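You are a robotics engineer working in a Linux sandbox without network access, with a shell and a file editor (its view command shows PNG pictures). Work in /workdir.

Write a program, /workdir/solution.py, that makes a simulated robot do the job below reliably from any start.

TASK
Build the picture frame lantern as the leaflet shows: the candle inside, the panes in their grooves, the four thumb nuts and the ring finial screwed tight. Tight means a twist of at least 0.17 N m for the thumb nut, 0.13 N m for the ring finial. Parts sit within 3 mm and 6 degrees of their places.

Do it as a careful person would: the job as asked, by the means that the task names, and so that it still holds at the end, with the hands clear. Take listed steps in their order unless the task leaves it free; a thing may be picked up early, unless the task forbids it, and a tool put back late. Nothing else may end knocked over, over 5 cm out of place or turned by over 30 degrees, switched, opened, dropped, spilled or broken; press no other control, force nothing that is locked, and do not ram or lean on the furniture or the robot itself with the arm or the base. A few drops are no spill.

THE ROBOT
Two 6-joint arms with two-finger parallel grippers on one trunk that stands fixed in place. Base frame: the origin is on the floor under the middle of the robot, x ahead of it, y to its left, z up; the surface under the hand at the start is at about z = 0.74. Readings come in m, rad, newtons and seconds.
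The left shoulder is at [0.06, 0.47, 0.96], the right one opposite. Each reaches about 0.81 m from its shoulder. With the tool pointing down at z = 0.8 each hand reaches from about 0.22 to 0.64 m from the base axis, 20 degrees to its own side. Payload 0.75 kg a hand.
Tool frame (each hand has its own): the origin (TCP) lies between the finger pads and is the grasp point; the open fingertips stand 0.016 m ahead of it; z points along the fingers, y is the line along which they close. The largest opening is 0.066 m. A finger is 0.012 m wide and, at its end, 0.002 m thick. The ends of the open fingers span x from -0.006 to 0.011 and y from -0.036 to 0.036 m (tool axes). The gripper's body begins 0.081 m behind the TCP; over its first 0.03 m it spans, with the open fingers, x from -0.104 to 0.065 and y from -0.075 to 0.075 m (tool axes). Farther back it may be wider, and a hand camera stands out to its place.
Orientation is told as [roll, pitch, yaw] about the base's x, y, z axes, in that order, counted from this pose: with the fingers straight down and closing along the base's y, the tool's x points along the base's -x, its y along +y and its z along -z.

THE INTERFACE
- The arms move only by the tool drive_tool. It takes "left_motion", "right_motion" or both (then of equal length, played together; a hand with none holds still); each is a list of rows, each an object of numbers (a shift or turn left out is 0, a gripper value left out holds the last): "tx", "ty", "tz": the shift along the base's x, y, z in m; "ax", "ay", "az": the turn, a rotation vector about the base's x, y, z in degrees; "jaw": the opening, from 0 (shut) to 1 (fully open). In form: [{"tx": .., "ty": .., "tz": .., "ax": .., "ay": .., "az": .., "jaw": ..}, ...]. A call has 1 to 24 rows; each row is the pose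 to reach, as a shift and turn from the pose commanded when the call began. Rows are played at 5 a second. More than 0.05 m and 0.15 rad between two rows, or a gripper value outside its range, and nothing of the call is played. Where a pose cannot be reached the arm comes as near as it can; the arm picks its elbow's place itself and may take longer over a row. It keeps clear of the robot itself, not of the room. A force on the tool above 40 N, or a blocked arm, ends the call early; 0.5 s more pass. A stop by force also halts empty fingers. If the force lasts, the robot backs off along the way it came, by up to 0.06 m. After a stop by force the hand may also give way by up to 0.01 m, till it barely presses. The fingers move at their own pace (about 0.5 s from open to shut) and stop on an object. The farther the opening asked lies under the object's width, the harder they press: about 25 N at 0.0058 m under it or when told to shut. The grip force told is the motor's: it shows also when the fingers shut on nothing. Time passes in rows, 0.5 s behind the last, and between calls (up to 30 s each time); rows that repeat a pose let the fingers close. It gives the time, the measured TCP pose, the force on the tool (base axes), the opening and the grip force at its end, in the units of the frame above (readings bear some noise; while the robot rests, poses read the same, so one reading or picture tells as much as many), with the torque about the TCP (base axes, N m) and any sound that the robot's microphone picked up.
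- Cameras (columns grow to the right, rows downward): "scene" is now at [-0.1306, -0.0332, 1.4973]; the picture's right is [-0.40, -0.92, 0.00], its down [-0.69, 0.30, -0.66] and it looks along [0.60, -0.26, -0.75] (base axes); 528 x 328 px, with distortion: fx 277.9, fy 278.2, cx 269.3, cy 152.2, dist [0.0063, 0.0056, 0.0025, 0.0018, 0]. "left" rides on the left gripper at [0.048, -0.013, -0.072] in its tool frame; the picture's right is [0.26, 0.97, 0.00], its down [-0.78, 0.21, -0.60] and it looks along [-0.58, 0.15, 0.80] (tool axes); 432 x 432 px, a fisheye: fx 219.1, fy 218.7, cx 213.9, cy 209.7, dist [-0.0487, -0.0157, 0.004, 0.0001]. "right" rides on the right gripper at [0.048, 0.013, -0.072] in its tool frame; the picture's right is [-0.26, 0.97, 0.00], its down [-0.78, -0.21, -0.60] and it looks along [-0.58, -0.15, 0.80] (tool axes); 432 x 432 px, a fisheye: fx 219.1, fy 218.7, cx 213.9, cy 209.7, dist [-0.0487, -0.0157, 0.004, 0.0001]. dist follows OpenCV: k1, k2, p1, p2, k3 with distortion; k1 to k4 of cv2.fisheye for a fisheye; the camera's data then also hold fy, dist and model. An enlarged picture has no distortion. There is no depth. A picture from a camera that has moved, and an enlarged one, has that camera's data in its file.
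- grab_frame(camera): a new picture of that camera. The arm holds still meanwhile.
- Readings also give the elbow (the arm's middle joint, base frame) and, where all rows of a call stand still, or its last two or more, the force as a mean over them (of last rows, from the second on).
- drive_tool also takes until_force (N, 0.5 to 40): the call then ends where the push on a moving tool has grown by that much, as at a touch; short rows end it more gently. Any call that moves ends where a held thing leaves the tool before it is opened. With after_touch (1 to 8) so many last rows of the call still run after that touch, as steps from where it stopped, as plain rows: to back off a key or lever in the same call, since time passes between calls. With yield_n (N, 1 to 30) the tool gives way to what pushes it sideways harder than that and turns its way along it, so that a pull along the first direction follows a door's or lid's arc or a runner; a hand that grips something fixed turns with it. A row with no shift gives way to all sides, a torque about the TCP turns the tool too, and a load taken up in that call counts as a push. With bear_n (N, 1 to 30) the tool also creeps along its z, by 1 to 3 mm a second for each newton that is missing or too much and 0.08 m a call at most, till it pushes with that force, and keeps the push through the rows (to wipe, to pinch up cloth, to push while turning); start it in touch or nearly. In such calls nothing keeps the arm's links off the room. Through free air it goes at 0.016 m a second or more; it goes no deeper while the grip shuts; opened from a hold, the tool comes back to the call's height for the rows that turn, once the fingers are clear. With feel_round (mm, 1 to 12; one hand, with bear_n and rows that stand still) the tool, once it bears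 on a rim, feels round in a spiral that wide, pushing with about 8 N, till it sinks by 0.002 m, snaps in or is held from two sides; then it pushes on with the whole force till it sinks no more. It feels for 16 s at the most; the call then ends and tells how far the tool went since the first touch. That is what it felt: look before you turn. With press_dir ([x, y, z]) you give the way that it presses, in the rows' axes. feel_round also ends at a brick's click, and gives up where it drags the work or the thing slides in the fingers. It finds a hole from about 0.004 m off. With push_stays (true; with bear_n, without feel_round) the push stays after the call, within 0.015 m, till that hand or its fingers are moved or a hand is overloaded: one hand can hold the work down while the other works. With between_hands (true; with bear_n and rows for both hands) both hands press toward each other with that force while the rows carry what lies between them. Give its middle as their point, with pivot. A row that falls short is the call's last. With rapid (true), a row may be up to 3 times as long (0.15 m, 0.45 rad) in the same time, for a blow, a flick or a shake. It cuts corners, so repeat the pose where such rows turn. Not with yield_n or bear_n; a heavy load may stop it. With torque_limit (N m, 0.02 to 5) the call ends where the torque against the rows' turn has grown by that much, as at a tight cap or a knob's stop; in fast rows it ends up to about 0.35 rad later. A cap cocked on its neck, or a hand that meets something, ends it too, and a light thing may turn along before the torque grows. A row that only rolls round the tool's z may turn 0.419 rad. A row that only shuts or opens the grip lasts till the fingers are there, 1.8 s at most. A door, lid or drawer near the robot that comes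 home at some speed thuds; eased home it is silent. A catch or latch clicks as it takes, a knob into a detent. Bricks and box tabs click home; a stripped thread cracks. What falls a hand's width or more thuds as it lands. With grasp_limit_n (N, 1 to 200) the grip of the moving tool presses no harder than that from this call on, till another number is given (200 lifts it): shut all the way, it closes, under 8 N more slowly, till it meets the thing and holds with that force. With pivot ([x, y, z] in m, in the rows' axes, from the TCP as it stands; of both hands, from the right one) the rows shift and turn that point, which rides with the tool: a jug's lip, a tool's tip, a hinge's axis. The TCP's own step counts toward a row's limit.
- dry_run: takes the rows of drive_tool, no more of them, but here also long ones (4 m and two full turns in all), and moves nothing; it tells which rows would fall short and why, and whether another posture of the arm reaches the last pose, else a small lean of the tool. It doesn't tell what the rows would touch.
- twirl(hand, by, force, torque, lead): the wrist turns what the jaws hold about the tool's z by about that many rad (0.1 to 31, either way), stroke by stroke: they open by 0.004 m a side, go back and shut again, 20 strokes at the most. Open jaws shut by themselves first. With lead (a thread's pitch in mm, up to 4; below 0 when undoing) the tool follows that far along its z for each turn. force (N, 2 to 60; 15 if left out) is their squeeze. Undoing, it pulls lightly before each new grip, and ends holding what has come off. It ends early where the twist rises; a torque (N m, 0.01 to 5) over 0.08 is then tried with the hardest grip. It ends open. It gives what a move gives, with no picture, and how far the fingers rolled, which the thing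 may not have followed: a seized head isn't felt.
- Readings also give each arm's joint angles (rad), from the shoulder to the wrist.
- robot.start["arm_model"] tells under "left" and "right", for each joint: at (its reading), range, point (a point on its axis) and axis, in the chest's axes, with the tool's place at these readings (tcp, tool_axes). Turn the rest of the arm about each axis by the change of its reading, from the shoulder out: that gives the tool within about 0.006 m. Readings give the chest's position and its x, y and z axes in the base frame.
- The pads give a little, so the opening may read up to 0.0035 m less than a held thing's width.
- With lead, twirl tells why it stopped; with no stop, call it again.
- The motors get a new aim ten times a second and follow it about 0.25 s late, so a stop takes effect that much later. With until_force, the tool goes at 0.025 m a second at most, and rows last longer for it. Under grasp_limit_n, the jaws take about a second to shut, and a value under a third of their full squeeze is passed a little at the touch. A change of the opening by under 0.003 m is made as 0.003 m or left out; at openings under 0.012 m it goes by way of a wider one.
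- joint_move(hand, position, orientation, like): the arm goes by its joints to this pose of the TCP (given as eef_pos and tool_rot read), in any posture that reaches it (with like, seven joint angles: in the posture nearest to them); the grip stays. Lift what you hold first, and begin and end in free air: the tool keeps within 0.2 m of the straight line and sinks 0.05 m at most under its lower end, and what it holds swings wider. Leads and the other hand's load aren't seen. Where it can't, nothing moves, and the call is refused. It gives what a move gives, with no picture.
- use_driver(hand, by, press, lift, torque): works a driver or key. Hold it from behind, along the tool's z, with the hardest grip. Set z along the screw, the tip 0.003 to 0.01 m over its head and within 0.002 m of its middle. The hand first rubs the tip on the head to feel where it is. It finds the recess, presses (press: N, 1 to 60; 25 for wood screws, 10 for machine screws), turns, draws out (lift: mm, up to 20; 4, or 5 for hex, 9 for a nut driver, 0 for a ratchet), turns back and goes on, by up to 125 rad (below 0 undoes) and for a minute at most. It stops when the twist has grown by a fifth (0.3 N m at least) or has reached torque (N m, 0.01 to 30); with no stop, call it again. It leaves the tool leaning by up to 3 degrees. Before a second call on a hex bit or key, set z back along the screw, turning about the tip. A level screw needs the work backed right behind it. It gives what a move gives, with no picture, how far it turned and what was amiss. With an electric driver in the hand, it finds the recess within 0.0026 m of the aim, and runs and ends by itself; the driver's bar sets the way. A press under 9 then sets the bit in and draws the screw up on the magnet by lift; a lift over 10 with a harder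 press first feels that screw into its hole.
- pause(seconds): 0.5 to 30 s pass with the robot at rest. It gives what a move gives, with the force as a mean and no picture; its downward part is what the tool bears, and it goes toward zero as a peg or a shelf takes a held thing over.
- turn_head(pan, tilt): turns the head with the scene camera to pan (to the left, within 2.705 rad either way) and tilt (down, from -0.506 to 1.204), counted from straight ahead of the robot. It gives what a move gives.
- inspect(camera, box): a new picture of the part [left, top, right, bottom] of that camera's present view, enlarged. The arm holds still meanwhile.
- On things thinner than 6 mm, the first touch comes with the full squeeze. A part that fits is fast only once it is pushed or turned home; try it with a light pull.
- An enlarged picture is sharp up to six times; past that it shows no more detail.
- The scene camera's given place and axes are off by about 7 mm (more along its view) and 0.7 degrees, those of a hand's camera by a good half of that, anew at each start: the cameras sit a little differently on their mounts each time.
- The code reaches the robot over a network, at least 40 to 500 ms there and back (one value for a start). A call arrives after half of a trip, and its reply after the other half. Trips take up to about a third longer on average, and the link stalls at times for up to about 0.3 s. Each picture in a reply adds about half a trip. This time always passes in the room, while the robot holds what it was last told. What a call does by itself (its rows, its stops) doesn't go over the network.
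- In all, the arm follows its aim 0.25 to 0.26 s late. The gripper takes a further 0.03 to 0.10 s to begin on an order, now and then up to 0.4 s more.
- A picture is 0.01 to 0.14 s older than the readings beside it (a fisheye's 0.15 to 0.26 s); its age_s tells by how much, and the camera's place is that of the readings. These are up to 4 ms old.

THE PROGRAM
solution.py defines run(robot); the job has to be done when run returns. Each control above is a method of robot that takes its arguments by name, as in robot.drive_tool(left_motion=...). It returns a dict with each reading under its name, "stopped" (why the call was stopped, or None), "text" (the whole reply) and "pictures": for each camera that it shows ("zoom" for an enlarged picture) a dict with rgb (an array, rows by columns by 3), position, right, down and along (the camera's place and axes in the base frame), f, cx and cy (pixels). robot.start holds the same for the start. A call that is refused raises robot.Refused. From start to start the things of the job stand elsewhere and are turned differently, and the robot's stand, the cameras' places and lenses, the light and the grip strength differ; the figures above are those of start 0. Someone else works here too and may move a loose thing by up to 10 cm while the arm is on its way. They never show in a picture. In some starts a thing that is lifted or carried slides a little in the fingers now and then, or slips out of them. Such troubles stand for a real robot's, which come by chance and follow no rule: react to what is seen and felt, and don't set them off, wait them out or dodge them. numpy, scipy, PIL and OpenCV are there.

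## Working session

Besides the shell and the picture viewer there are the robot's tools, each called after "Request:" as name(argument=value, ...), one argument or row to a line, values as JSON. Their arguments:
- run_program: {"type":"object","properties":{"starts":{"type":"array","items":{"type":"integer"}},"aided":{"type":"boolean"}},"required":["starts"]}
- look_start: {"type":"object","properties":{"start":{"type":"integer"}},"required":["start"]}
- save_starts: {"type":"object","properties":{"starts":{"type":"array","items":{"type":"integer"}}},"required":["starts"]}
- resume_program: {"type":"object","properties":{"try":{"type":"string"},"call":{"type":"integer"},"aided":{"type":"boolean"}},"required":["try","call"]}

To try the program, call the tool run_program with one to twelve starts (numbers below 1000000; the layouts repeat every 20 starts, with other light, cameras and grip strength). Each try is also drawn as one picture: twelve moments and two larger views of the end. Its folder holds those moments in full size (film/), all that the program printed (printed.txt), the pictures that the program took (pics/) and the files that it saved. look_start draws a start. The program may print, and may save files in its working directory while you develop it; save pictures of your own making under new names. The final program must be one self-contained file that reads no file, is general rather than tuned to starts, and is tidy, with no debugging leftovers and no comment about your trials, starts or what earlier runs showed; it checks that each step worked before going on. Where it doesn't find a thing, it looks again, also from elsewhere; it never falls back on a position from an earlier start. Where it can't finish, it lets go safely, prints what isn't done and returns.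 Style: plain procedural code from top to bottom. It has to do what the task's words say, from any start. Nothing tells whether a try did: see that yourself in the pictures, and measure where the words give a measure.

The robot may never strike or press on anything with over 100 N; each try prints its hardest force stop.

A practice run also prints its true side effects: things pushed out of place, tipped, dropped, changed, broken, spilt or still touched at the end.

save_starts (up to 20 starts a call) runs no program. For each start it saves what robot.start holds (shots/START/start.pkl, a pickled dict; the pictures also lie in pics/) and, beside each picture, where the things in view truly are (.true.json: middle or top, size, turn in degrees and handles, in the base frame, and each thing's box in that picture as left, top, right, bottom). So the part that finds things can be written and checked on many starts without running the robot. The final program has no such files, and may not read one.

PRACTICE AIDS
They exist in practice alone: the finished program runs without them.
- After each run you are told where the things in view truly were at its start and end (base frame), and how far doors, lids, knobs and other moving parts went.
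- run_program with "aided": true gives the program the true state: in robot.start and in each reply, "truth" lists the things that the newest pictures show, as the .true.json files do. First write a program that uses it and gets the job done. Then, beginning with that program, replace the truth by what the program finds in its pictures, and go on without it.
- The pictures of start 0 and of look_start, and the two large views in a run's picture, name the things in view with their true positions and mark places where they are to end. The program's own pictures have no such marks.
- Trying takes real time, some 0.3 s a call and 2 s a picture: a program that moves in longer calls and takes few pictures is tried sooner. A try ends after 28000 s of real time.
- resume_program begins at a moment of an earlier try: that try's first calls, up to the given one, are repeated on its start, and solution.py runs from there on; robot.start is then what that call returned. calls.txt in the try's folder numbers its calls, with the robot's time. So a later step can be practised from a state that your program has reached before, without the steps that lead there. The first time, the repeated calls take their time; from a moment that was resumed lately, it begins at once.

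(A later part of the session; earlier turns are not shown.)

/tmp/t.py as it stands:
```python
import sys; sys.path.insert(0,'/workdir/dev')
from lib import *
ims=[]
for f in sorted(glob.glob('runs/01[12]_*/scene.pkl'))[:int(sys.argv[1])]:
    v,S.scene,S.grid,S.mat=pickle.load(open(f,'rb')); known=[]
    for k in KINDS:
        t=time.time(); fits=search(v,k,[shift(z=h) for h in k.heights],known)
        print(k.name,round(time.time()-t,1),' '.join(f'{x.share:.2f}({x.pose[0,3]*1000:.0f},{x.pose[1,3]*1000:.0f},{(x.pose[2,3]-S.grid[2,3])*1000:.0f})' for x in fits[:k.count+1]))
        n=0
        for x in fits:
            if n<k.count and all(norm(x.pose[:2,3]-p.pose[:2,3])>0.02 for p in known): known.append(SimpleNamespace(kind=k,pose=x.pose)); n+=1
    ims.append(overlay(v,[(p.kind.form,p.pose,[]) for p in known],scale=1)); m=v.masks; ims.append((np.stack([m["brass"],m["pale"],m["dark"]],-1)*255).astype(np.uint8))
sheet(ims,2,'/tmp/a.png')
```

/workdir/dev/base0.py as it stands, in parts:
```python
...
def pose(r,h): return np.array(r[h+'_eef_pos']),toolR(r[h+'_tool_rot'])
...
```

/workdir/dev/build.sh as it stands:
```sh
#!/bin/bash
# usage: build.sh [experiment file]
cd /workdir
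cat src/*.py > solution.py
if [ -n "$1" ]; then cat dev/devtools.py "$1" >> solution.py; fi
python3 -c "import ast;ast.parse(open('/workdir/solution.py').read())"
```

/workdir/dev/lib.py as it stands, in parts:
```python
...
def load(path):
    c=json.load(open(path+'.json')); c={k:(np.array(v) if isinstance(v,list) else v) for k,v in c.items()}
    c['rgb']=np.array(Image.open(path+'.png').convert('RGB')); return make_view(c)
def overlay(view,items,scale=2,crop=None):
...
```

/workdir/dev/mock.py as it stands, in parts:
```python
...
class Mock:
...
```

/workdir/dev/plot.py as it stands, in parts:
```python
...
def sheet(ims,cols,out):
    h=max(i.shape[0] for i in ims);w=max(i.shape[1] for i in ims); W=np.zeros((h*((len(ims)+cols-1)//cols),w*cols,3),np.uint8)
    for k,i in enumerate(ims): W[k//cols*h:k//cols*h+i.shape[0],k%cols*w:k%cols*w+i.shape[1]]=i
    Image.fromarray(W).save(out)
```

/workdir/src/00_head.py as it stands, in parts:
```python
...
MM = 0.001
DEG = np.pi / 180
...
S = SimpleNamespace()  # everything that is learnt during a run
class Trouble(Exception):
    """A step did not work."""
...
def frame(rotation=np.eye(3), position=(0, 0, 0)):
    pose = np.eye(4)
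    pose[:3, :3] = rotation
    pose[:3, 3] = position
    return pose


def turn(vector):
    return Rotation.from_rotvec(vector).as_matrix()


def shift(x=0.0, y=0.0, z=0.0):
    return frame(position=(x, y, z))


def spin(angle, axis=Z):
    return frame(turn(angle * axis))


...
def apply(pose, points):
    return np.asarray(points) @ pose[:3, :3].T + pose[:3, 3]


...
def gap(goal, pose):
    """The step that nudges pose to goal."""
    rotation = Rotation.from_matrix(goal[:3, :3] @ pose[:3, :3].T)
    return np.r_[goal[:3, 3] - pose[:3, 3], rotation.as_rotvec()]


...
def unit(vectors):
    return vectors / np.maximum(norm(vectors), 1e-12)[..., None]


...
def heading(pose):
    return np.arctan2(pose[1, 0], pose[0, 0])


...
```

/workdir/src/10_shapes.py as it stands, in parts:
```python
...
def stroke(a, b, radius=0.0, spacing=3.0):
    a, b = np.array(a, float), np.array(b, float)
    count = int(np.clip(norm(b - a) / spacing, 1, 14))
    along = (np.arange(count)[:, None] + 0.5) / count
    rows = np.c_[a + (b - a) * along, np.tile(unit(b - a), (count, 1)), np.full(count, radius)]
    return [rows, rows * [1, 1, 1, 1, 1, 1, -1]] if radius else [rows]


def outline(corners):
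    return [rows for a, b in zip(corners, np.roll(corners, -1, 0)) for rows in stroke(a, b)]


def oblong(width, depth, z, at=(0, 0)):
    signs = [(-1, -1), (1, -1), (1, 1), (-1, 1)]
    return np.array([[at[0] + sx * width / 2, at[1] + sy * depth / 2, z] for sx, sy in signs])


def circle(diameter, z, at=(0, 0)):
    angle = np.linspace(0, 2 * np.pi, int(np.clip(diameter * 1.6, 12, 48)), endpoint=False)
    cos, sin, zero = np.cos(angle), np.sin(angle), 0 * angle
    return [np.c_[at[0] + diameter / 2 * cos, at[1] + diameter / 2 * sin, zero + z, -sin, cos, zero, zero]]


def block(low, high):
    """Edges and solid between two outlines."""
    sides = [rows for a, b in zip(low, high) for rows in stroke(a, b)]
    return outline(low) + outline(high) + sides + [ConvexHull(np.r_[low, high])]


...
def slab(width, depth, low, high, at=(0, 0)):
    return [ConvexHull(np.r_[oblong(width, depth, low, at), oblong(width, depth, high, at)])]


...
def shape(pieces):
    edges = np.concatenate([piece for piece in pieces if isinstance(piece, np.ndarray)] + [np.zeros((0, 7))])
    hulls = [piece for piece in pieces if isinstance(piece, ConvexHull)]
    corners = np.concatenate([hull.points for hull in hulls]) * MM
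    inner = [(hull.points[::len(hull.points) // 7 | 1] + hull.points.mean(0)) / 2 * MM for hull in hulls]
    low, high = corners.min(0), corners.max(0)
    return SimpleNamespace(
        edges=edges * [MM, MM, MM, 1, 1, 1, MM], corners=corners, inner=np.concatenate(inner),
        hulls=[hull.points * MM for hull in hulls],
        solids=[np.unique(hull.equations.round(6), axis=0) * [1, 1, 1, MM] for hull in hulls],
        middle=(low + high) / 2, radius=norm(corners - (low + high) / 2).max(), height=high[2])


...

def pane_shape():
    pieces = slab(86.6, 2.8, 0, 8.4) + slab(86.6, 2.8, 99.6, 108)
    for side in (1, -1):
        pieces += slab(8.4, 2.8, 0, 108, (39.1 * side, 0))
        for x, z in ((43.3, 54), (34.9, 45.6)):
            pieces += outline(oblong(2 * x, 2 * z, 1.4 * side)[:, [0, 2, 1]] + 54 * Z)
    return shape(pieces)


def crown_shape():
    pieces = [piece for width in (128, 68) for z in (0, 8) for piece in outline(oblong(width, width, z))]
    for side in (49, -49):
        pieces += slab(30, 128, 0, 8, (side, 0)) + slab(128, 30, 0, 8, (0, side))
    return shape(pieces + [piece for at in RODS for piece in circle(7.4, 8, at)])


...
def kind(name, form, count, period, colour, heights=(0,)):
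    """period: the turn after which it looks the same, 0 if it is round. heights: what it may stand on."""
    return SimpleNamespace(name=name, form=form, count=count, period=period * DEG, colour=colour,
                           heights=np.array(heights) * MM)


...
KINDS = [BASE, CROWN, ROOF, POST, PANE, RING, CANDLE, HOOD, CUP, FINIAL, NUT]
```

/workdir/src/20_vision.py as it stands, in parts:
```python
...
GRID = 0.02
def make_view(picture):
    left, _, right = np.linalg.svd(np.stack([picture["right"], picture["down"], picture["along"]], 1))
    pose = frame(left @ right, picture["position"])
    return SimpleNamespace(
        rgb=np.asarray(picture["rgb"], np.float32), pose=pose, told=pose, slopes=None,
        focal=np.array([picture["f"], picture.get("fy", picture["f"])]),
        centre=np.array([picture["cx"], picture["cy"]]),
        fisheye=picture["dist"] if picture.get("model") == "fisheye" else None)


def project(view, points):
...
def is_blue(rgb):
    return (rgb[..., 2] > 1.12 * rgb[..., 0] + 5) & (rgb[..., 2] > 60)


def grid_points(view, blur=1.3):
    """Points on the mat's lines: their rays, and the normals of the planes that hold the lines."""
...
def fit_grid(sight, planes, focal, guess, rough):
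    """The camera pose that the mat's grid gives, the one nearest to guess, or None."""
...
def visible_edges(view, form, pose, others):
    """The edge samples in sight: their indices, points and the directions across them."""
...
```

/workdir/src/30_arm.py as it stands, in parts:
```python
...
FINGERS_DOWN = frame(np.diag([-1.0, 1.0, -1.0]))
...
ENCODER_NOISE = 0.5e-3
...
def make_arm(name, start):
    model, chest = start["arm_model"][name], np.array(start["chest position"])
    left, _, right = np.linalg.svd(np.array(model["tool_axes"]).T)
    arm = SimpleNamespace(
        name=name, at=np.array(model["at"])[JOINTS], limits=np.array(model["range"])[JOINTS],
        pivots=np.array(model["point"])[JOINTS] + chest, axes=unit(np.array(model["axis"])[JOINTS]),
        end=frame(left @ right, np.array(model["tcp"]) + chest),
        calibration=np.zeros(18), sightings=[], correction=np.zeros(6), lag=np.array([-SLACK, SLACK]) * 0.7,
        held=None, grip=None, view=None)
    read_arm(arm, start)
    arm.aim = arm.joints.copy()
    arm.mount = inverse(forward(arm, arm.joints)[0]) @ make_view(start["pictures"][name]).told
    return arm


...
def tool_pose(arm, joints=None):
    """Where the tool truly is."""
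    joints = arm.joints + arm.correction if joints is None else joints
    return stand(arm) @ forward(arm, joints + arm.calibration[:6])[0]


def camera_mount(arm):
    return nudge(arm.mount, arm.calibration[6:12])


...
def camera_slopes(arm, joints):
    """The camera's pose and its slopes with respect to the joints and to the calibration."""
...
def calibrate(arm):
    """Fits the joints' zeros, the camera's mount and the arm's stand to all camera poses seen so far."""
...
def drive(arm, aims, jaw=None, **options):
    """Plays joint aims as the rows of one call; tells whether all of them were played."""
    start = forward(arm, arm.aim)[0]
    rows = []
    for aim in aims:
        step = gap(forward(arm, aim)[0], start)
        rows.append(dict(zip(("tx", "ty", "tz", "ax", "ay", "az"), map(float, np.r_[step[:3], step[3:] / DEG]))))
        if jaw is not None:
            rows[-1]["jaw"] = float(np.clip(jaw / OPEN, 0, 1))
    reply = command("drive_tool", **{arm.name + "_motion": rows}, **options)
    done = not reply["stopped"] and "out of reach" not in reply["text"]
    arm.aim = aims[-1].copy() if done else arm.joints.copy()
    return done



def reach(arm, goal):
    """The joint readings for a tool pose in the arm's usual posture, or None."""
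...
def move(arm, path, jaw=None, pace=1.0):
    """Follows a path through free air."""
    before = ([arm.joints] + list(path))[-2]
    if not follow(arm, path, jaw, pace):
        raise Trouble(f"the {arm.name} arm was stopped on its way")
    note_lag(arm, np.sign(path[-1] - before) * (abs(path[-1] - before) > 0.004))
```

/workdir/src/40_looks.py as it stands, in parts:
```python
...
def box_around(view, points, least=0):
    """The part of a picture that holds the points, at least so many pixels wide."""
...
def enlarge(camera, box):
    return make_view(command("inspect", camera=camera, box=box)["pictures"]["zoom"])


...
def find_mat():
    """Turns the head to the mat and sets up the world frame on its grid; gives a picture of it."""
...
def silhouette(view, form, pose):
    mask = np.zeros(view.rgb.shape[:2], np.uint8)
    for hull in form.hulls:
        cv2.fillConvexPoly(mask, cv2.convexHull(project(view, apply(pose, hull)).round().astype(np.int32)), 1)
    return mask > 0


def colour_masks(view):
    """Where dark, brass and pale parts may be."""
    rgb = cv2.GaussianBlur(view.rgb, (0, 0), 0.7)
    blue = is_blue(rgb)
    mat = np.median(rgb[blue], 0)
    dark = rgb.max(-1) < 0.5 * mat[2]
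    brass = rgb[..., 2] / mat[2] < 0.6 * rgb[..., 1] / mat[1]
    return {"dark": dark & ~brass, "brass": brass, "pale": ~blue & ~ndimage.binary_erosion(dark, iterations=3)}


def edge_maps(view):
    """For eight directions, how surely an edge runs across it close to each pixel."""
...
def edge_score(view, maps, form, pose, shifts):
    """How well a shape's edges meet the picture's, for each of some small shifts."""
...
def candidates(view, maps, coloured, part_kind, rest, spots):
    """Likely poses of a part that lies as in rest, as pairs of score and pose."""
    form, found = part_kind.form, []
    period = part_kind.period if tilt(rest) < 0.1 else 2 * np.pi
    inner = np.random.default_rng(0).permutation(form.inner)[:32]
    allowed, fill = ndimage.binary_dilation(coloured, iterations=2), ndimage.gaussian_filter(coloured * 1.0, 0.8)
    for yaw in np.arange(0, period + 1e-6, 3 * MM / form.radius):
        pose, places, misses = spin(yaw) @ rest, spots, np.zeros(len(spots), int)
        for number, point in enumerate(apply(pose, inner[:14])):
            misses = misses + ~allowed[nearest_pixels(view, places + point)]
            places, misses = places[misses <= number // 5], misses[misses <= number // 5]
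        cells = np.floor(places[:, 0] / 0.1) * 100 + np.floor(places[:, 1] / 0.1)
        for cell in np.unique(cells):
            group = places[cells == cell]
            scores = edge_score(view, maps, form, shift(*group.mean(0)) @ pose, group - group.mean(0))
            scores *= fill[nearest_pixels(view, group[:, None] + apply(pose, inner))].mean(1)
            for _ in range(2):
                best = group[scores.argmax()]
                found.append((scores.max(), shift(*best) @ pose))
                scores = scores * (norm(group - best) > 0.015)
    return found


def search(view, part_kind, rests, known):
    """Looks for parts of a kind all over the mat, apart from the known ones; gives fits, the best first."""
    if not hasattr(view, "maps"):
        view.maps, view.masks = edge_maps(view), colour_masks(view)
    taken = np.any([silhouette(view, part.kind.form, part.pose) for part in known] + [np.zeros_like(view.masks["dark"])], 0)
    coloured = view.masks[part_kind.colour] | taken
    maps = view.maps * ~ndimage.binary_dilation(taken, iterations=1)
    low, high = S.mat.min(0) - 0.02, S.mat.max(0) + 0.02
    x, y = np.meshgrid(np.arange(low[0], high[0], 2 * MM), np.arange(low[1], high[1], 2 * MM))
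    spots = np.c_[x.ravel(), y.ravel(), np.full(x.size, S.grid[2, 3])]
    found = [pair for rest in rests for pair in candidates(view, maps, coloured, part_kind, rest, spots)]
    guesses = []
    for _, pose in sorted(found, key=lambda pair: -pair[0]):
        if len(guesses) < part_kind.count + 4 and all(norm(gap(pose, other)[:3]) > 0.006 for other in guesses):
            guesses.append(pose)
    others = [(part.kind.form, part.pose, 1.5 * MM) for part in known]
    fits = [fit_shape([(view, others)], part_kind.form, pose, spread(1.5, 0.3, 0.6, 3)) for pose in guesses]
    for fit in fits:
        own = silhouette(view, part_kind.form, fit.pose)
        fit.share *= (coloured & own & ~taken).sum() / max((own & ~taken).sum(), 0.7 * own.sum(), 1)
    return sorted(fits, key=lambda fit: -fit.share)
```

View /tmp/a.png

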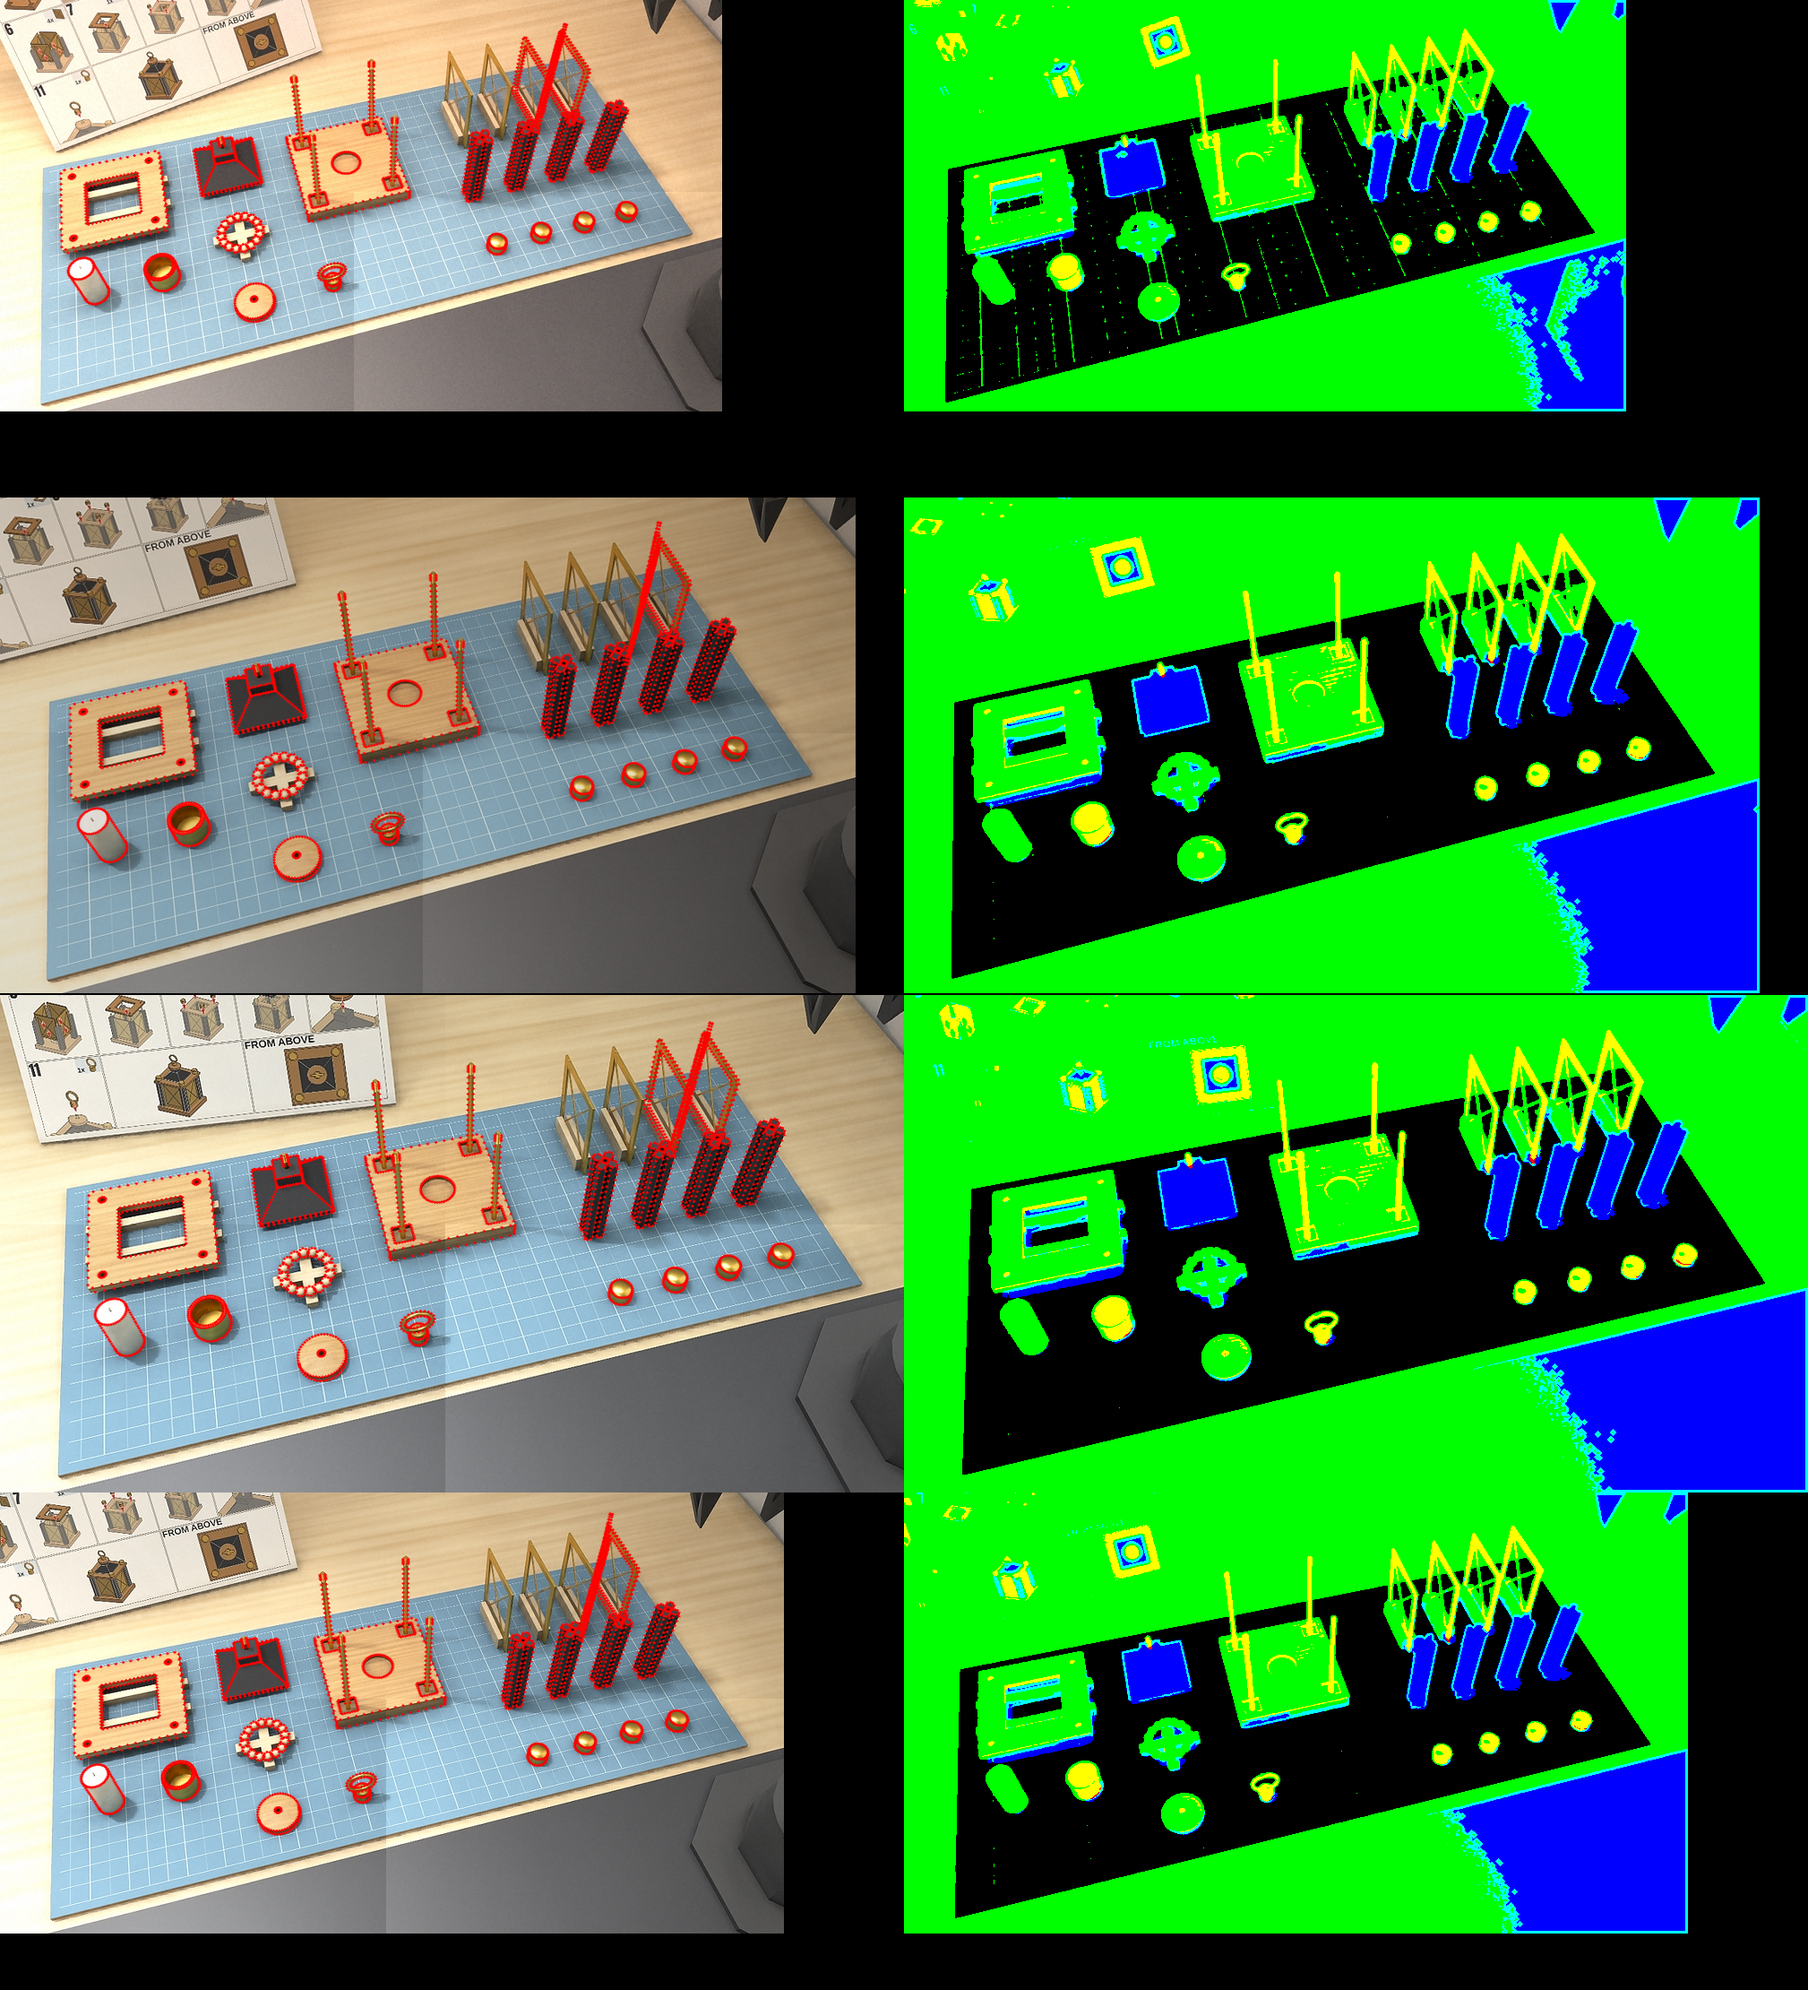

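```bash
cd /workdir; python3 - <<'E'
s=open('src/10_shapes.py').read()
old=s[s.index('def pane_shape'):s.index('def crown_shape')]
s=s.replace(old,'''def pane_shape():
    """The frame without its lower bar, which a holder hides."""
    pieces = slab(86.6, 2.8, 99.6, 108)
    for side in (1, -1):
        pieces += slab(8.4, 2.8, 0, 108, (39.1 * side, 0)) + outline(oblong(8.4, 2.8, 0, (39.1 * side, 0)))
        for x, low, high in ((43.3, 0, 108), (34.9, 22, 99.6)):
            rim = np.insert([[-x, low], [-x, high], [x, high], [x, low]], 1, 1.4 * side, 1)
            pieces += [rows for a, b in zip(rim, rim[1:]) for rows in stroke(a, b)]
    return shape(pieces)


''')
open('src/10_shapes.py','w').write(s)
s=open('src/40_looks.py').read()
s=s.replace('''            for _ in range(2):
                best''','''            scores *= silhouette(view, form, shift(*group.mean(0)) @ pose).sum() ** 0.5
            for _ in range(2):
                best''')
s=s.replace('''        fit.share *= (coloured & own & ~taken).sum() / max((own & ~taken).sum(), 0.7 * own.sum(), 1)
    return sorted(fits, key=lambda fit: -fit.share)
''','''        fit.share *= (coloured & own & ~taken).sum() / max((own & ~taken).sum(), 0.7 * own.sum(), 1)
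        fit.area = own.sum()
    return sorted(fits, key=lambda fit: -fit.share * fit.area ** 0.5)
''')
s=s.replace('''    rgb = cv2.GaussianBlur(view.rgb, (0, 0), 0.7)
    blue = is_blue(rgb)
''','''    rgb = view.plain
    blue = is_blue(rgb)
''')
s=s.replace("low, high = S.mat.min(0) - 0.02, S.mat.max(0) + 0.02","low, high = S.mat.min(0), S.mat.max(0)")
s=s.replace("for yaw in np.arange(0, period + 1e-6, 3 * MM / form.radius):","for yaw in np.arange(0, period + 1e-6, 3.5 * MM / form.radius):")
open('src/40_looks.py','w').write(s)
E
sed -i 's/; m=v.masks.*$//' /tmp/t.py; rm -f /tmp/a.png; python3 /tmp/t.py 4 | grep -E "pane|base|ring|post"
```

```text
base 10.4 0.81(448,-152,-0) 0.30(548,-152,-0)
post 1.1 0.77(363,-422,0) 0.74(363,-482,0) 0.76(363,-362,0) 0.70(363,-302,-0) 0.69(362,-302,0)
pane 1.3 0.46(481,-485,0) 0.48(481,-430,-0) 0.42(481,-375,0) 0.36(481,-320,0) 0.43(485,-457,0)
beaded ring 1.1 0.44(387,4,-0) 0.40(378,3,10)
ring finial 3.2 0.43(283,-92,-0) 0.15(278,-95,0)
base 10.9 0.81(438,-140,-0) 0.35(438,-136,-0)
post 1.0 0.79(355,-411,-0) 0.80(355,-351,-0) 0.80(354,-291,-0) 0.76(355,-471,-0) 0.44(373,-363,0)
pane 1.2 0.55(474,-473,0) 0.53(473,-418,0) 0.49(473,-363,0) 0.44(474,-309,-0) 0.44(479,-449,0)
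beaded ring 1.0 0.42(376,16,-0) 0.41(367,14,10)
ring finial 3.1 0.46(273,-81,-0) 0.12(266,-80,0)
base 8.7 0.81(459,-146,-0) 0.80(459,-146,0)
post 1.1 0.82(374,-416,-0) 0.82(374,-356,-0) 0.79(374,-476,-0) 0.82(374,-296,-0) 0.58(381,-300,-0)
pane 1.1 0.60(492,-479,0) 0.58(493,-425,-0) 0.51(492,-369,0) 0.46(494,-315,-0) 0.40(499,-373,-0)
beaded ring 0.9 0.49(397,9,-0) 0.44(390,9,10)
ring finial 2.9 0.52(294,-86,0) 0.12(287,-85,0)
base 9.0 0.82(456,-154,0) 0.43(449,-154,0)
post 1.0 0.81(369,-423,-0) 0.81(369,-363,0) 0.78(368,-483,0) 0.79(370,-303,0) 0.53(363,-299,-0)
pane 1.2 0.53(487,-487,0) 0.51(487,-432,0) 0.45(487,-377,0) 0.44(490,-324,-0) 0.45(480,-456,-0)
beaded ring 1.0 0.44(387,1,10) 0.45(394,2,-0)
ring finial 3.0 0.46(291,-93,0) 0.10(283,-89,0)
```

```bash
cd /workdir; python3 - <<'E'
s=open('src/40_looks.py').read()
s=s.replace('''gives fits, the best first."""''','''gives the best fit or None."""''')
s=s.replace("if len(guesses) < part_kind.count + 4 and","if len(guesses) < 5 and")
s=s.replace('''    return sorted(fits, key=lambda fit: -fit.share * fit.area ** 0.5)
''','''    return max((fit for fit in fits if fit.share > 0.3), key=lambda fit: fit.share * fit.area ** 0.5, default=None)
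''')
s=s.replace('''    taken = np.any([silhouette(view, part.kind.form, part.pose) for part in known] + [np.zeros_like(view.masks["dark"])], 0)
''','''    taken = np.zeros(view.rgb.shape[:2], bool)
    for part in known:
        taken |= silhouette(view, part.kind.form, part.pose)
''')
s+='''

def survey(view):
    """Finds all the parts of the kit."""
    S.parts = []
    for part_kind in KINDS:
        for _ in range(part_kind.count):
            fit = search(view, part_kind, [shift(z=height) for height in part_kind.heights], S.parts)
            if fit is None:
                raise Trouble(f"a {part_kind.name} is not in sight")
            S.parts.append(SimpleNamespace(kind=part_kind, pose=fit.pose, built=False))


# ---------------------------------------------------------------- the hand cameras

GRID_BOX = [110, 25, 320, 235]


def hand_shapes(tool, opening, margin):
    fingers = [tool @ spin(angle) @ shift(y=opening / 2) for angle in (0, np.pi)]
    return [(FINGER, pose, margin) for pose in fingers] + [(PALM, tool, margin)]


def in_the_way(part, own=None):
    """What may hide a part from the scene camera, or from the camera of the arm own."""
    others = [(other.kind.form, other.pose, 0.5 * MM) for other in S.parts if other is not part]
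    for arm in S.arms:
        shapes = hand_shapes(tool_pose(arm), arm.opening, 1.0 * MM if arm is own else 3 * MM)
        others += shapes[:2] if arm is own else shapes
    return others


def hand_view(arm, box):
    view = enlarge(arm.name, box)
    view.pose = tool_pose(arm) @ camera_mount(arm)
    return view


def close_up(arm, points):
    """An enlarged picture of the points, from the arm's camera or, with no arm, from the scene camera."""
    if arm is None:
        view = enlarge("scene", box_around(S.scene, points, 88))
        view.pose = S.scene.pose
        return view
    arm.lens.pose = tool_pose(arm) @ camera_mount(arm)
    ahead = unit(points - arm.lens.pose[:3, 3]) @ arm.lens.pose[:3, 2] > 0.62
    return hand_view(arm, box_around(arm.lens, points[ahead], 72) if ahead.any() else GRID_BOX)


def read_grid(view, rough=False):
    points = grid_points(view)
    return fit_grid(*points, view.focal[0], view.pose, rough) or fit_grid(*points, view.focal[0], view.pose, True)


def look(arm):
    """Corrects the joint readings by a picture of the grid; gives the picture."""
    view = hand_view(arm, GRID_BOX)
    seen = read_grid(view)
    if seen is not None:
        camera, slope, _ = camera_slopes(arm, arm.joints)
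        weighted = slope.T @ seen.certainty
        total = weighted @ slope + np.eye(6) / (3 * ENCODER_NOISE) ** 2
        correction = np.linalg.solve(total, weighted @ gap(seen.pose, camera))
        note("look", correction * 1000, len(seen.miss), seen.miss.std() * 1000)
        if abs(correction).max() < 0.02:
            arm.correction = correction
            view.pose = tool_pose(arm) @ camera_mount(arm)
            view.seen = seen
    return view


def learn_from(arm, seen):
    arm.sightings.append((arm.joints.copy(), seen))
    calibrate(arm)
    arm.correction = np.zeros(6)
    for axis in (0, 1):
        lines, misses = seen.line[seen.axis == axis], seen.miss[seen.axis == axis]
        S.misprint[axis] += 0.4 * np.bincount(lines, misses, 200) / (np.bincount(lines, minlength=200) + 60)


def grid_cell(view):
    """The grid repeats: this gives the shift of the camera, by whole cells, at which the parts fit its picture."""
    cells = np.array([[x, y, 0] for x in range(-2, 3) for y in range(-2, 3)]) @ S.grid[:3, :3].T * GRID
    near = np.array([[x, y, 0] for x in (-1, 0, 1) for y in (-1, 0, 1)]) * 0.7 * MM
    maps, votes = edge_maps(view), np.zeros(len(cells))
    for part in S.parts:
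        scores = edge_score(view, maps, part.kind.form, part.pose, (near - cells[:, None]).reshape(-1, 3))
        votes += scores.reshape(len(cells), -1).max(1) ** 2
    second, first = np.sort(votes)[-2:]
    note("cell", cells[votes.argmax()], first, second)
    return cells[votes.argmax()] if first > 1.3 * second else None


def park(arm):
    """Takes the hand to its own side, out of the scene camera's view of the mat."""
    move(arm, [reach(arm, shift(0.32, arm.pivots[0][1], 1.05) @ FINGERS_DOWN)])


def calibrate_arm(arm):
    """Looks at the mat from many poses."""
    middle, side = S.mat.mean(0), np.sign(arm.pivots[0][1])
    across = np.clip(side * np.array([0.08, 0.2, 0.32]), S.mat[:, 1].min() + 0.1, S.mat[:, 1].max() - 0.1)
    stops = [(1, 0, 0, 0), (0, 60, -20, -20), (2, 130, 25, -10), (1, 90, 0, 25), (0, 20, -10, -30), (2, -40, -25, 15),
             (1, -120, 25, -15), (0, -80, -25, -5), (2, -10, 5, -30), (1, 30, 20, 10), (0, -30, -15, -15)]
    for place, yaw, roll, pitch in stops:
        lean = frame(turn(np.array([-side * roll, pitch, 0]) * DEG) @ turn(yaw * DEG * Z))
        joints = reach(arm, shift(middle[0], across[place], middle[2]) @ lean @ shift(z=0.25) @ FINGERS_DOWN)
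        if joints is None:
            continue
        move(arm, [joints])
        view = hand_view(arm, GRID_BOX)
        seen = read_grid(view, True)
        if seen is None:
            continue
        view.pose = seen.pose
        cell = grid_cell(view)
        if cell is not None:
            seen.pose = shift(*cell) @ seen.pose
            note("cal", gap(seen.pose, camera_slopes(arm, arm.joints)[0]) * 1000, len(seen.miss))
            learn_from(arm, seen)
    note("calibration", arm.name, arm.calibration * 1000)
    if len(arm.sightings) < 5:
        raise Trouble(f"the {arm.name} camera does not make out the mat")
'''
open('src/40_looks.py','w').write(s)
s=open('src/30_arm.py').read()
s=s.replace("held=None, grip=None, view=None)","held=None, grip=None, lens=make_view(start[\"pictures\"][name]))")
s=s.replace('''@ make_view(start["pictures"][name]).told''','@ arm.lens.told')
open('src/30_arm.py','w').write(s)
s=open('src/20_vision.py').read()
s=s.replace("told=pose, slopes=None,","told=pose, slopes=None, seen=None,")
open('src/20_vision.py','w').write(s)
s=open('src/10_shapes.py').read()
s=s.replace('''    low, high = corners.min(0), corners.max(0)
    return SimpleNamespace(
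        edges=edges * [MM, MM, MM, 1, 1, 1, MM], corners=corners,''','''    low, high = corners.min(0), corners.max(0)
    outward = unit(np.cross(edges[:, 3:6], np.random.default_rng(0).normal(size=(len(edges), 3))))
    return SimpleNamespace(
        edges=edges * [MM, MM, MM, 1, 1, 1, MM], skin=np.r_[corners, (edges[:, :3] + edges[:, 6:] * outward) * MM],
        corners=corners,''')
s+='''
FINGER = shape(block(oblong(7, 2, 16, (0, 1)), oblong(62, 24, -55, (0, 12))) + slab(44, 26, -81, -55, (0, 13)))
PALM = shape(block(oblong(54, 150, -115), oblong(54, 150, -81)) + block(oblong(40, 60, -110, (46, 0)), oblong(40, 60, -66, (46, 0)))
             + block(oblong(169, 64, -150, (-19.5, 0)), oblong(169, 64, -85, (-19.5, 0))) + slab(80, 80, -260, -115))
'''
open('src/10_shapes.py','w').write(s)
E
cat > dev/devtools.py <<'E'


import pickle, time, os
np.set_printoptions(precision=2, suppress=True, linewidth=250)
_T0 = time.time(); _N = [0, 0.0, 0]
def note(*a):
    with open('log.txt', 'a') as f:
        print(f'[{_N[0]} {_N[1]:.0f}s]', *[round(float(x), 2) if isinstance(x, (float, np.floating)) else x for x in a], file=f)
_command = command
def command(name, **k):
    r = _command(name, **k); _N[0] += 1; _N[1] = r.get('time_s', _N[1])
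    if name == 'twirl' or r.get('stopped') or 'sound' in r.get('text', '').lower() or 'out of reach' in r.get('text', ''): note('REPLY', name, r.get('stopped'), r['text'].split('left_eef_pos')[0][:400].replace('\n', ' | '), r.get('sound'))
    return r
def shot(tag, views, form, pose, size=400):
    ims = []
    for view, others in views:
        _, p, _ = visible_edges(view, form, pose, others)
        allp = project(view, apply(pose, form.corners)); lo = np.maximum(allp.min(0) - 12, 0); hi = np.minimum(allp.max(0) + 12, view.rgb.shape[1::-1])
        if (hi - lo).min() < 10: lo, hi = np.zeros(2), np.array(view.rgb.shape[1::-1])
        k = size / (hi - lo).max(); M = np.c_[np.eye(2) * k, size / 2 - k * (lo + hi) / 2]
        im = cv2.warpAffine(view.rgb.clip(0, 255).astype(np.uint8), M, (size, size), flags=cv2.INTER_CUBIC)
        for u in project(view, p) * k + M[:, 2] if len(p) else []: cv2.circle(im, (int(u[0] * 16), int(u[1] * 16)), 16, (255, 0, 0), -1, cv2.LINE_AA, 4)
        ims.append(im)
    os.makedirs('shots', exist_ok=True); _N[2] += 1
    cv2.imwrite(f'shots/{_N[0]:04d}_{tag}.jpg'.replace(' ', '_'), np.concatenate(ims, 1)[..., ::-1])
def checkpoint(tag):
    import dill_like
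E
python3 - <<'E'
s=open('/workdir/dev/devtools.py').read()
s=s[:s.index('def checkpoint')]+'''class _P(pickle.Pickler):
    def persistent_id(self, o):
        for k in KINDS:
            if o is k: return k.name
class _U(pickle.Unpickler):
    def persistent_load(self, n): return [k for k in KINDS if k.name == n][0]
def checkpoint(tag):
    _P(open(f'cp_{_N[0]:04d}_{tag}.pkl'.replace(' ', '_'), 'wb')).dump(({k: v for k, v in vars(S).items() if k != 'robot'}, _N[0]))
def restore(path):
    d, n = _U(open(path, 'rb')).load(); vars(S).update(d); _N[0] = n
'''
open('/workdir/dev/devtools.py','w').write(s)
E
cat > dev/e3.py <<'E'
def run(robot):
    S.robot=robot; S.misprint=np.zeros((2,200))
    S.arms=L,R=[make_arm(n,robot.start) for n in('left','right')]
    for arm in S.arms: park(arm)
    v=find_mat(); survey(v)
    for p in S.parts: note(p.kind.name,p.pose[:3,3]*1000,heading(p.pose)/DEG)
    for arm in S.arms:
        calibrate_arm(arm); park(arm)
        for j,seen in arm.sightings: note('res',gap(seen.pose,camera_slopes(arm,j)[0])*1000)
    checkpoint('cal'); print(time.time()-_T0,_N)
E
dev/build.sh dev/e3.py; cat > /tmp/t.py <<'E'
import sys,pickle; sys.path.insert(0,'/workdir/dev')
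import mock; globals().update(mock.G)
r=mock.Mock(); S.robot=r; S.arms=L,R=[make_arm(n,r.start) for n in('left','right')]
v,S.scene,S.grid,S.mat=pickle.load(open('/workdir/runs/012_start1/scene.pkl','rb')); S.misprint=np.zeros((2,200))
survey(v)
for arm in S.arms:
    park(arm)
    try: calibrate_arm(arm)
    except Trouble as e: print(e)
E
cd /tmp; python3 t.py | grep -v '^\[' | tr '\n' ';'
```

```text
left 24 [0.34 0.44 1.05];left 6 [0.32 0.47 1.05];left 19 [0.39 0.16 1.  ];left 20 [ 0.3  -0.    0.97];left 24 [0.34 0.27 0.97];left 1 [0.34 0.27 0.97];left 24 [0.29 0.08 0.95];left 10 [0.26 0.04 0.96];left 24 [0.32 0.21 0.96];left 15 [0.32 0.27 0.97];left 24 [0.27 0.19 0.96];left 7 [0.26 0.18 0.96];left 20 [0.43 0.24 0.98];left 22 [0.32 0.01 0.98];the left camera does not make out the mat;right 10 [ 0.32 -0.47  1.05];right 17 [ 0.39 -0.2   1.  ];right 20 [0.3  0.   0.97];right 24 [ 0.35 -0.42  0.97];right 4 [ 0.34 -0.43  0.97];right 24 [ 0.33 -0.1   0.96];right 12 [ 0.27 -0.03  0.97];right 21 [ 0.46 -0.22  0.97];right 24 [ 0.33 -0.31  0.97];right 3 [ 0.33 -0.31  0.97];right 24 [ 0.28 -0.34  0.96];right 8 [ 0.28 -0.34  0.96];right 18 [ 0.45 -0.3   0.96];right 23 [ 0.35 -0.02  0.98];the right camera does not make out the mat;
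```

Request:
run_program(
  starts=[1],
)

```text
start 1: the program crashed; ended at 15 s after 16 calls; force stops 0; side effects: none; picture: runs/013_start1/film.png
truly, at the start (base frame, m): candle cup middle [0.353, 0.108, 0.759], turned -90.0 degrees; beaded ring middle [0.383, 0.008, 0.761], turned -90.0 degrees; unlit candle middle [0.353, 0.188, 0.776], turned -90.0 degrees; grooved post middle [0.368, -0.297, 0.804], turned -90.0 degrees; framed pane middle [0.488, -0.316, 0.8], turned 0.0 degrees; grooved post middle [0.368, -0.357, 0.804], turned -90.0 degrees; framed pane middle [0.488, -0.371, 0.8], turned 0.0 degrees; grooved post middle [0.368, -0.417, 0.804], turned -90.0 degrees; framed pane middle [0.488, -0.426, 0.8], turned 0.0 degrees; grooved post middle [0.368, -0.477, 0.804], turned -90.0 degrees; framed pane middle [0.488, -0.481, 0.8], turned 0.0 degrees; lantern crown plate middle [0.478, 0.158, 0.762], turned -90.0 degrees; lantern roof middle [0.498, 0.008, 0.781], turned -90.0 degrees; round hood middle [0.288, 0.008, 0.752], turned -90.0 degrees; thumb nut middle [0.283, -0.297, 0.754], turned -90.0 degrees; thumb nut middle [0.283, -0.357, 0.754], turned -90.0 degrees
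truly, at the end (base frame, m): candle cup middle [0.353, 0.108, 0.759], turned -90.0 degrees; beaded ring middle [0.383, 0.008, 0.761], turned -90.0 degrees; unlit candle middle [0.353, 0.188, 0.776], turned -90.0 degrees; grooved post middle [0.368, -0.297, 0.804], turned -90.0 degrees; framed pane middle [0.488, -0.316, 0.8], turned 0.0 degrees; grooved post middle [0.368, -0.357, 0.804], turned -90.0 degrees; framed pane middle [0.488, -0.371, 0.8], turned 0.0 degrees; grooved post middle [0.368, -0.417, 0.804], turned -90.0 degrees; framed pane middle [0.488, -0.426, 0.8], turned 0.0 degrees; grooved post middle [0.368, -0.477, 0.804], turned -90.0 degrees; framed pane middle [0.488, -0.481, 0.8], turned 0.0 degrees; lantern crown plate middle [0.478, 0.158, 0.762], turned -90.0 degrees; lantern roof middle [0.498, 0.008, 0.781], turned -90.0 degrees; round hood middle [0.288, 0.008, 0.752], turned -90.0 degrees; thumb nut middle [0.283, -0.297, 0.754], turned -90.0 degrees; thumb nut middle [0.283, -0.357, 0.754], turned -90.0 degrees
Traceback (most recent call last):
  File "solution.py", line 1018, in run
    v=find_mat(); survey(v)
                  ~~~~~~^^^
  File "solution.py", line 865, in survey
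    raise Trouble(f"a {part_kind.name} is not in sight")
<run_path>.Trouble: a thumb nut is not in sight
```

```bash
cd /workdir; cat $(ls -d runs/* | tail -1)/log.txt
```

```text
cat: runs/013_start1/log.txt: No such file or directory
```

```bash
cd /workdir; ls runs/013_start1 runs/013_start1/pics | tr '\n' ' '; head -5 runs/013_start1/calls.txt | cut -c1-200; df -h /workdir | tail -1; cat > /tmp/t.py <<'E'
import sys; sys.path.insert(0,'/workdir/dev')
from lib import *
def note(*a): print(*a)
import lib; lib.note=note
fs=sorted(glob.glob('runs/013_start1/pics/*.png')); fs=[f[:-4] for f in fs if not os.path.basename(f).startswith('000')]
class R:
    def turn_head(s,**k): return {}
    def pic(s):
        p=fs.pop(0); c=json.load(open(p+'.json')); c={k:(np.array(v) if isinstance(v,list) else v) for k,v in c.items()}; c['rgb']=np.array(Image.open(p+'.png').convert('RGB')); return {'pictures':{'zoom':c,'scene':c}}
    def grab_frame(s,**k): return s.pic()
    def inspect(s,**k): return s.pic()
S.robot=R(); S.arms=[]
v=find_mat(); pickle.dump((v,S.scene,S.grid,S.mat),open('runs/013_start1/scene.pkl','wb'))
try: survey(v)
except Trouble as e: print(e)
for p in S.parts: print(p.kind.name,p.pose[:3,3]*1000)
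m=v.masks
sheet([overlay(v,[(p.kind.form,p.pose,[]) for p in S.parts],scale=1),(np.stack([m["brass"],m["pale"],m["dark"]],-1)*255).astype(np.uint8)],1,'/tmp/a.png')
E
rm -f /tmp/a.png; python3 /tmp/t.py
```

```text
runs/013_start1: calls.txt film film.png pics printed.txt solution.py  runs/013_start1/pics: 000_left.json 000_left.png 000_right.json 000_right.png 000_scene.json 000_scene.png 007_scene.json 007_scene.png 009_scene.json 009_scene.png 010_zoom.json 010_zoom.png 011_zoom.json 011_zoom.png 012_zoom.json 012_zoom.png 013_zoom.json 013_zoom.png 014_zoom.json 014_zoom.png 015_zoom.json 015_zoom.png 016_zoom.json 016_zoom.png 017_zoom.json 017_zoom.png 018_zoom.json 018_zoom.png 1 5.4 s drive_tool
2 6.9 s drive_tool
3 9.6 s drive_tool
4 10.9 s turn_head
5 11.0 s grab_frame
/dev/vda        252G  2.1G   80G   3% /
a thumb nut is not in sight
base [ 437.85 -139.95  746.86]
crown plate [461.26 164.98 758.94]
roof [482.13  15.2  746.91]
post [ 354.77 -410.55  746.95]
post [ 354.07 -290.57  746.92]
post [ 354.47 -350.59  746.94]
post [ 355.14 -470.62  746.96]
pane [ 473.2  -472.56  747.  ]
pane [ 473.03 -417.93  746.98]
pane [ 473.81 -364.    746.91]
pane [ 473.12 -308.87  746.98]
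beaded ring [374.35  15.01 746.89]
candle [336.85 194.74 746.92]
hood [272.2   13.99 746.92]
candle cup [336.8  114.3  746.94]
ring finial [272.7  -81.05 746.93]
thumb nut [ 270.2  -471.25  746.92]
thumb nut [ 269.92 -411.19  746.91]
thumb nut [ 269.39 -351.21  746.95]
```

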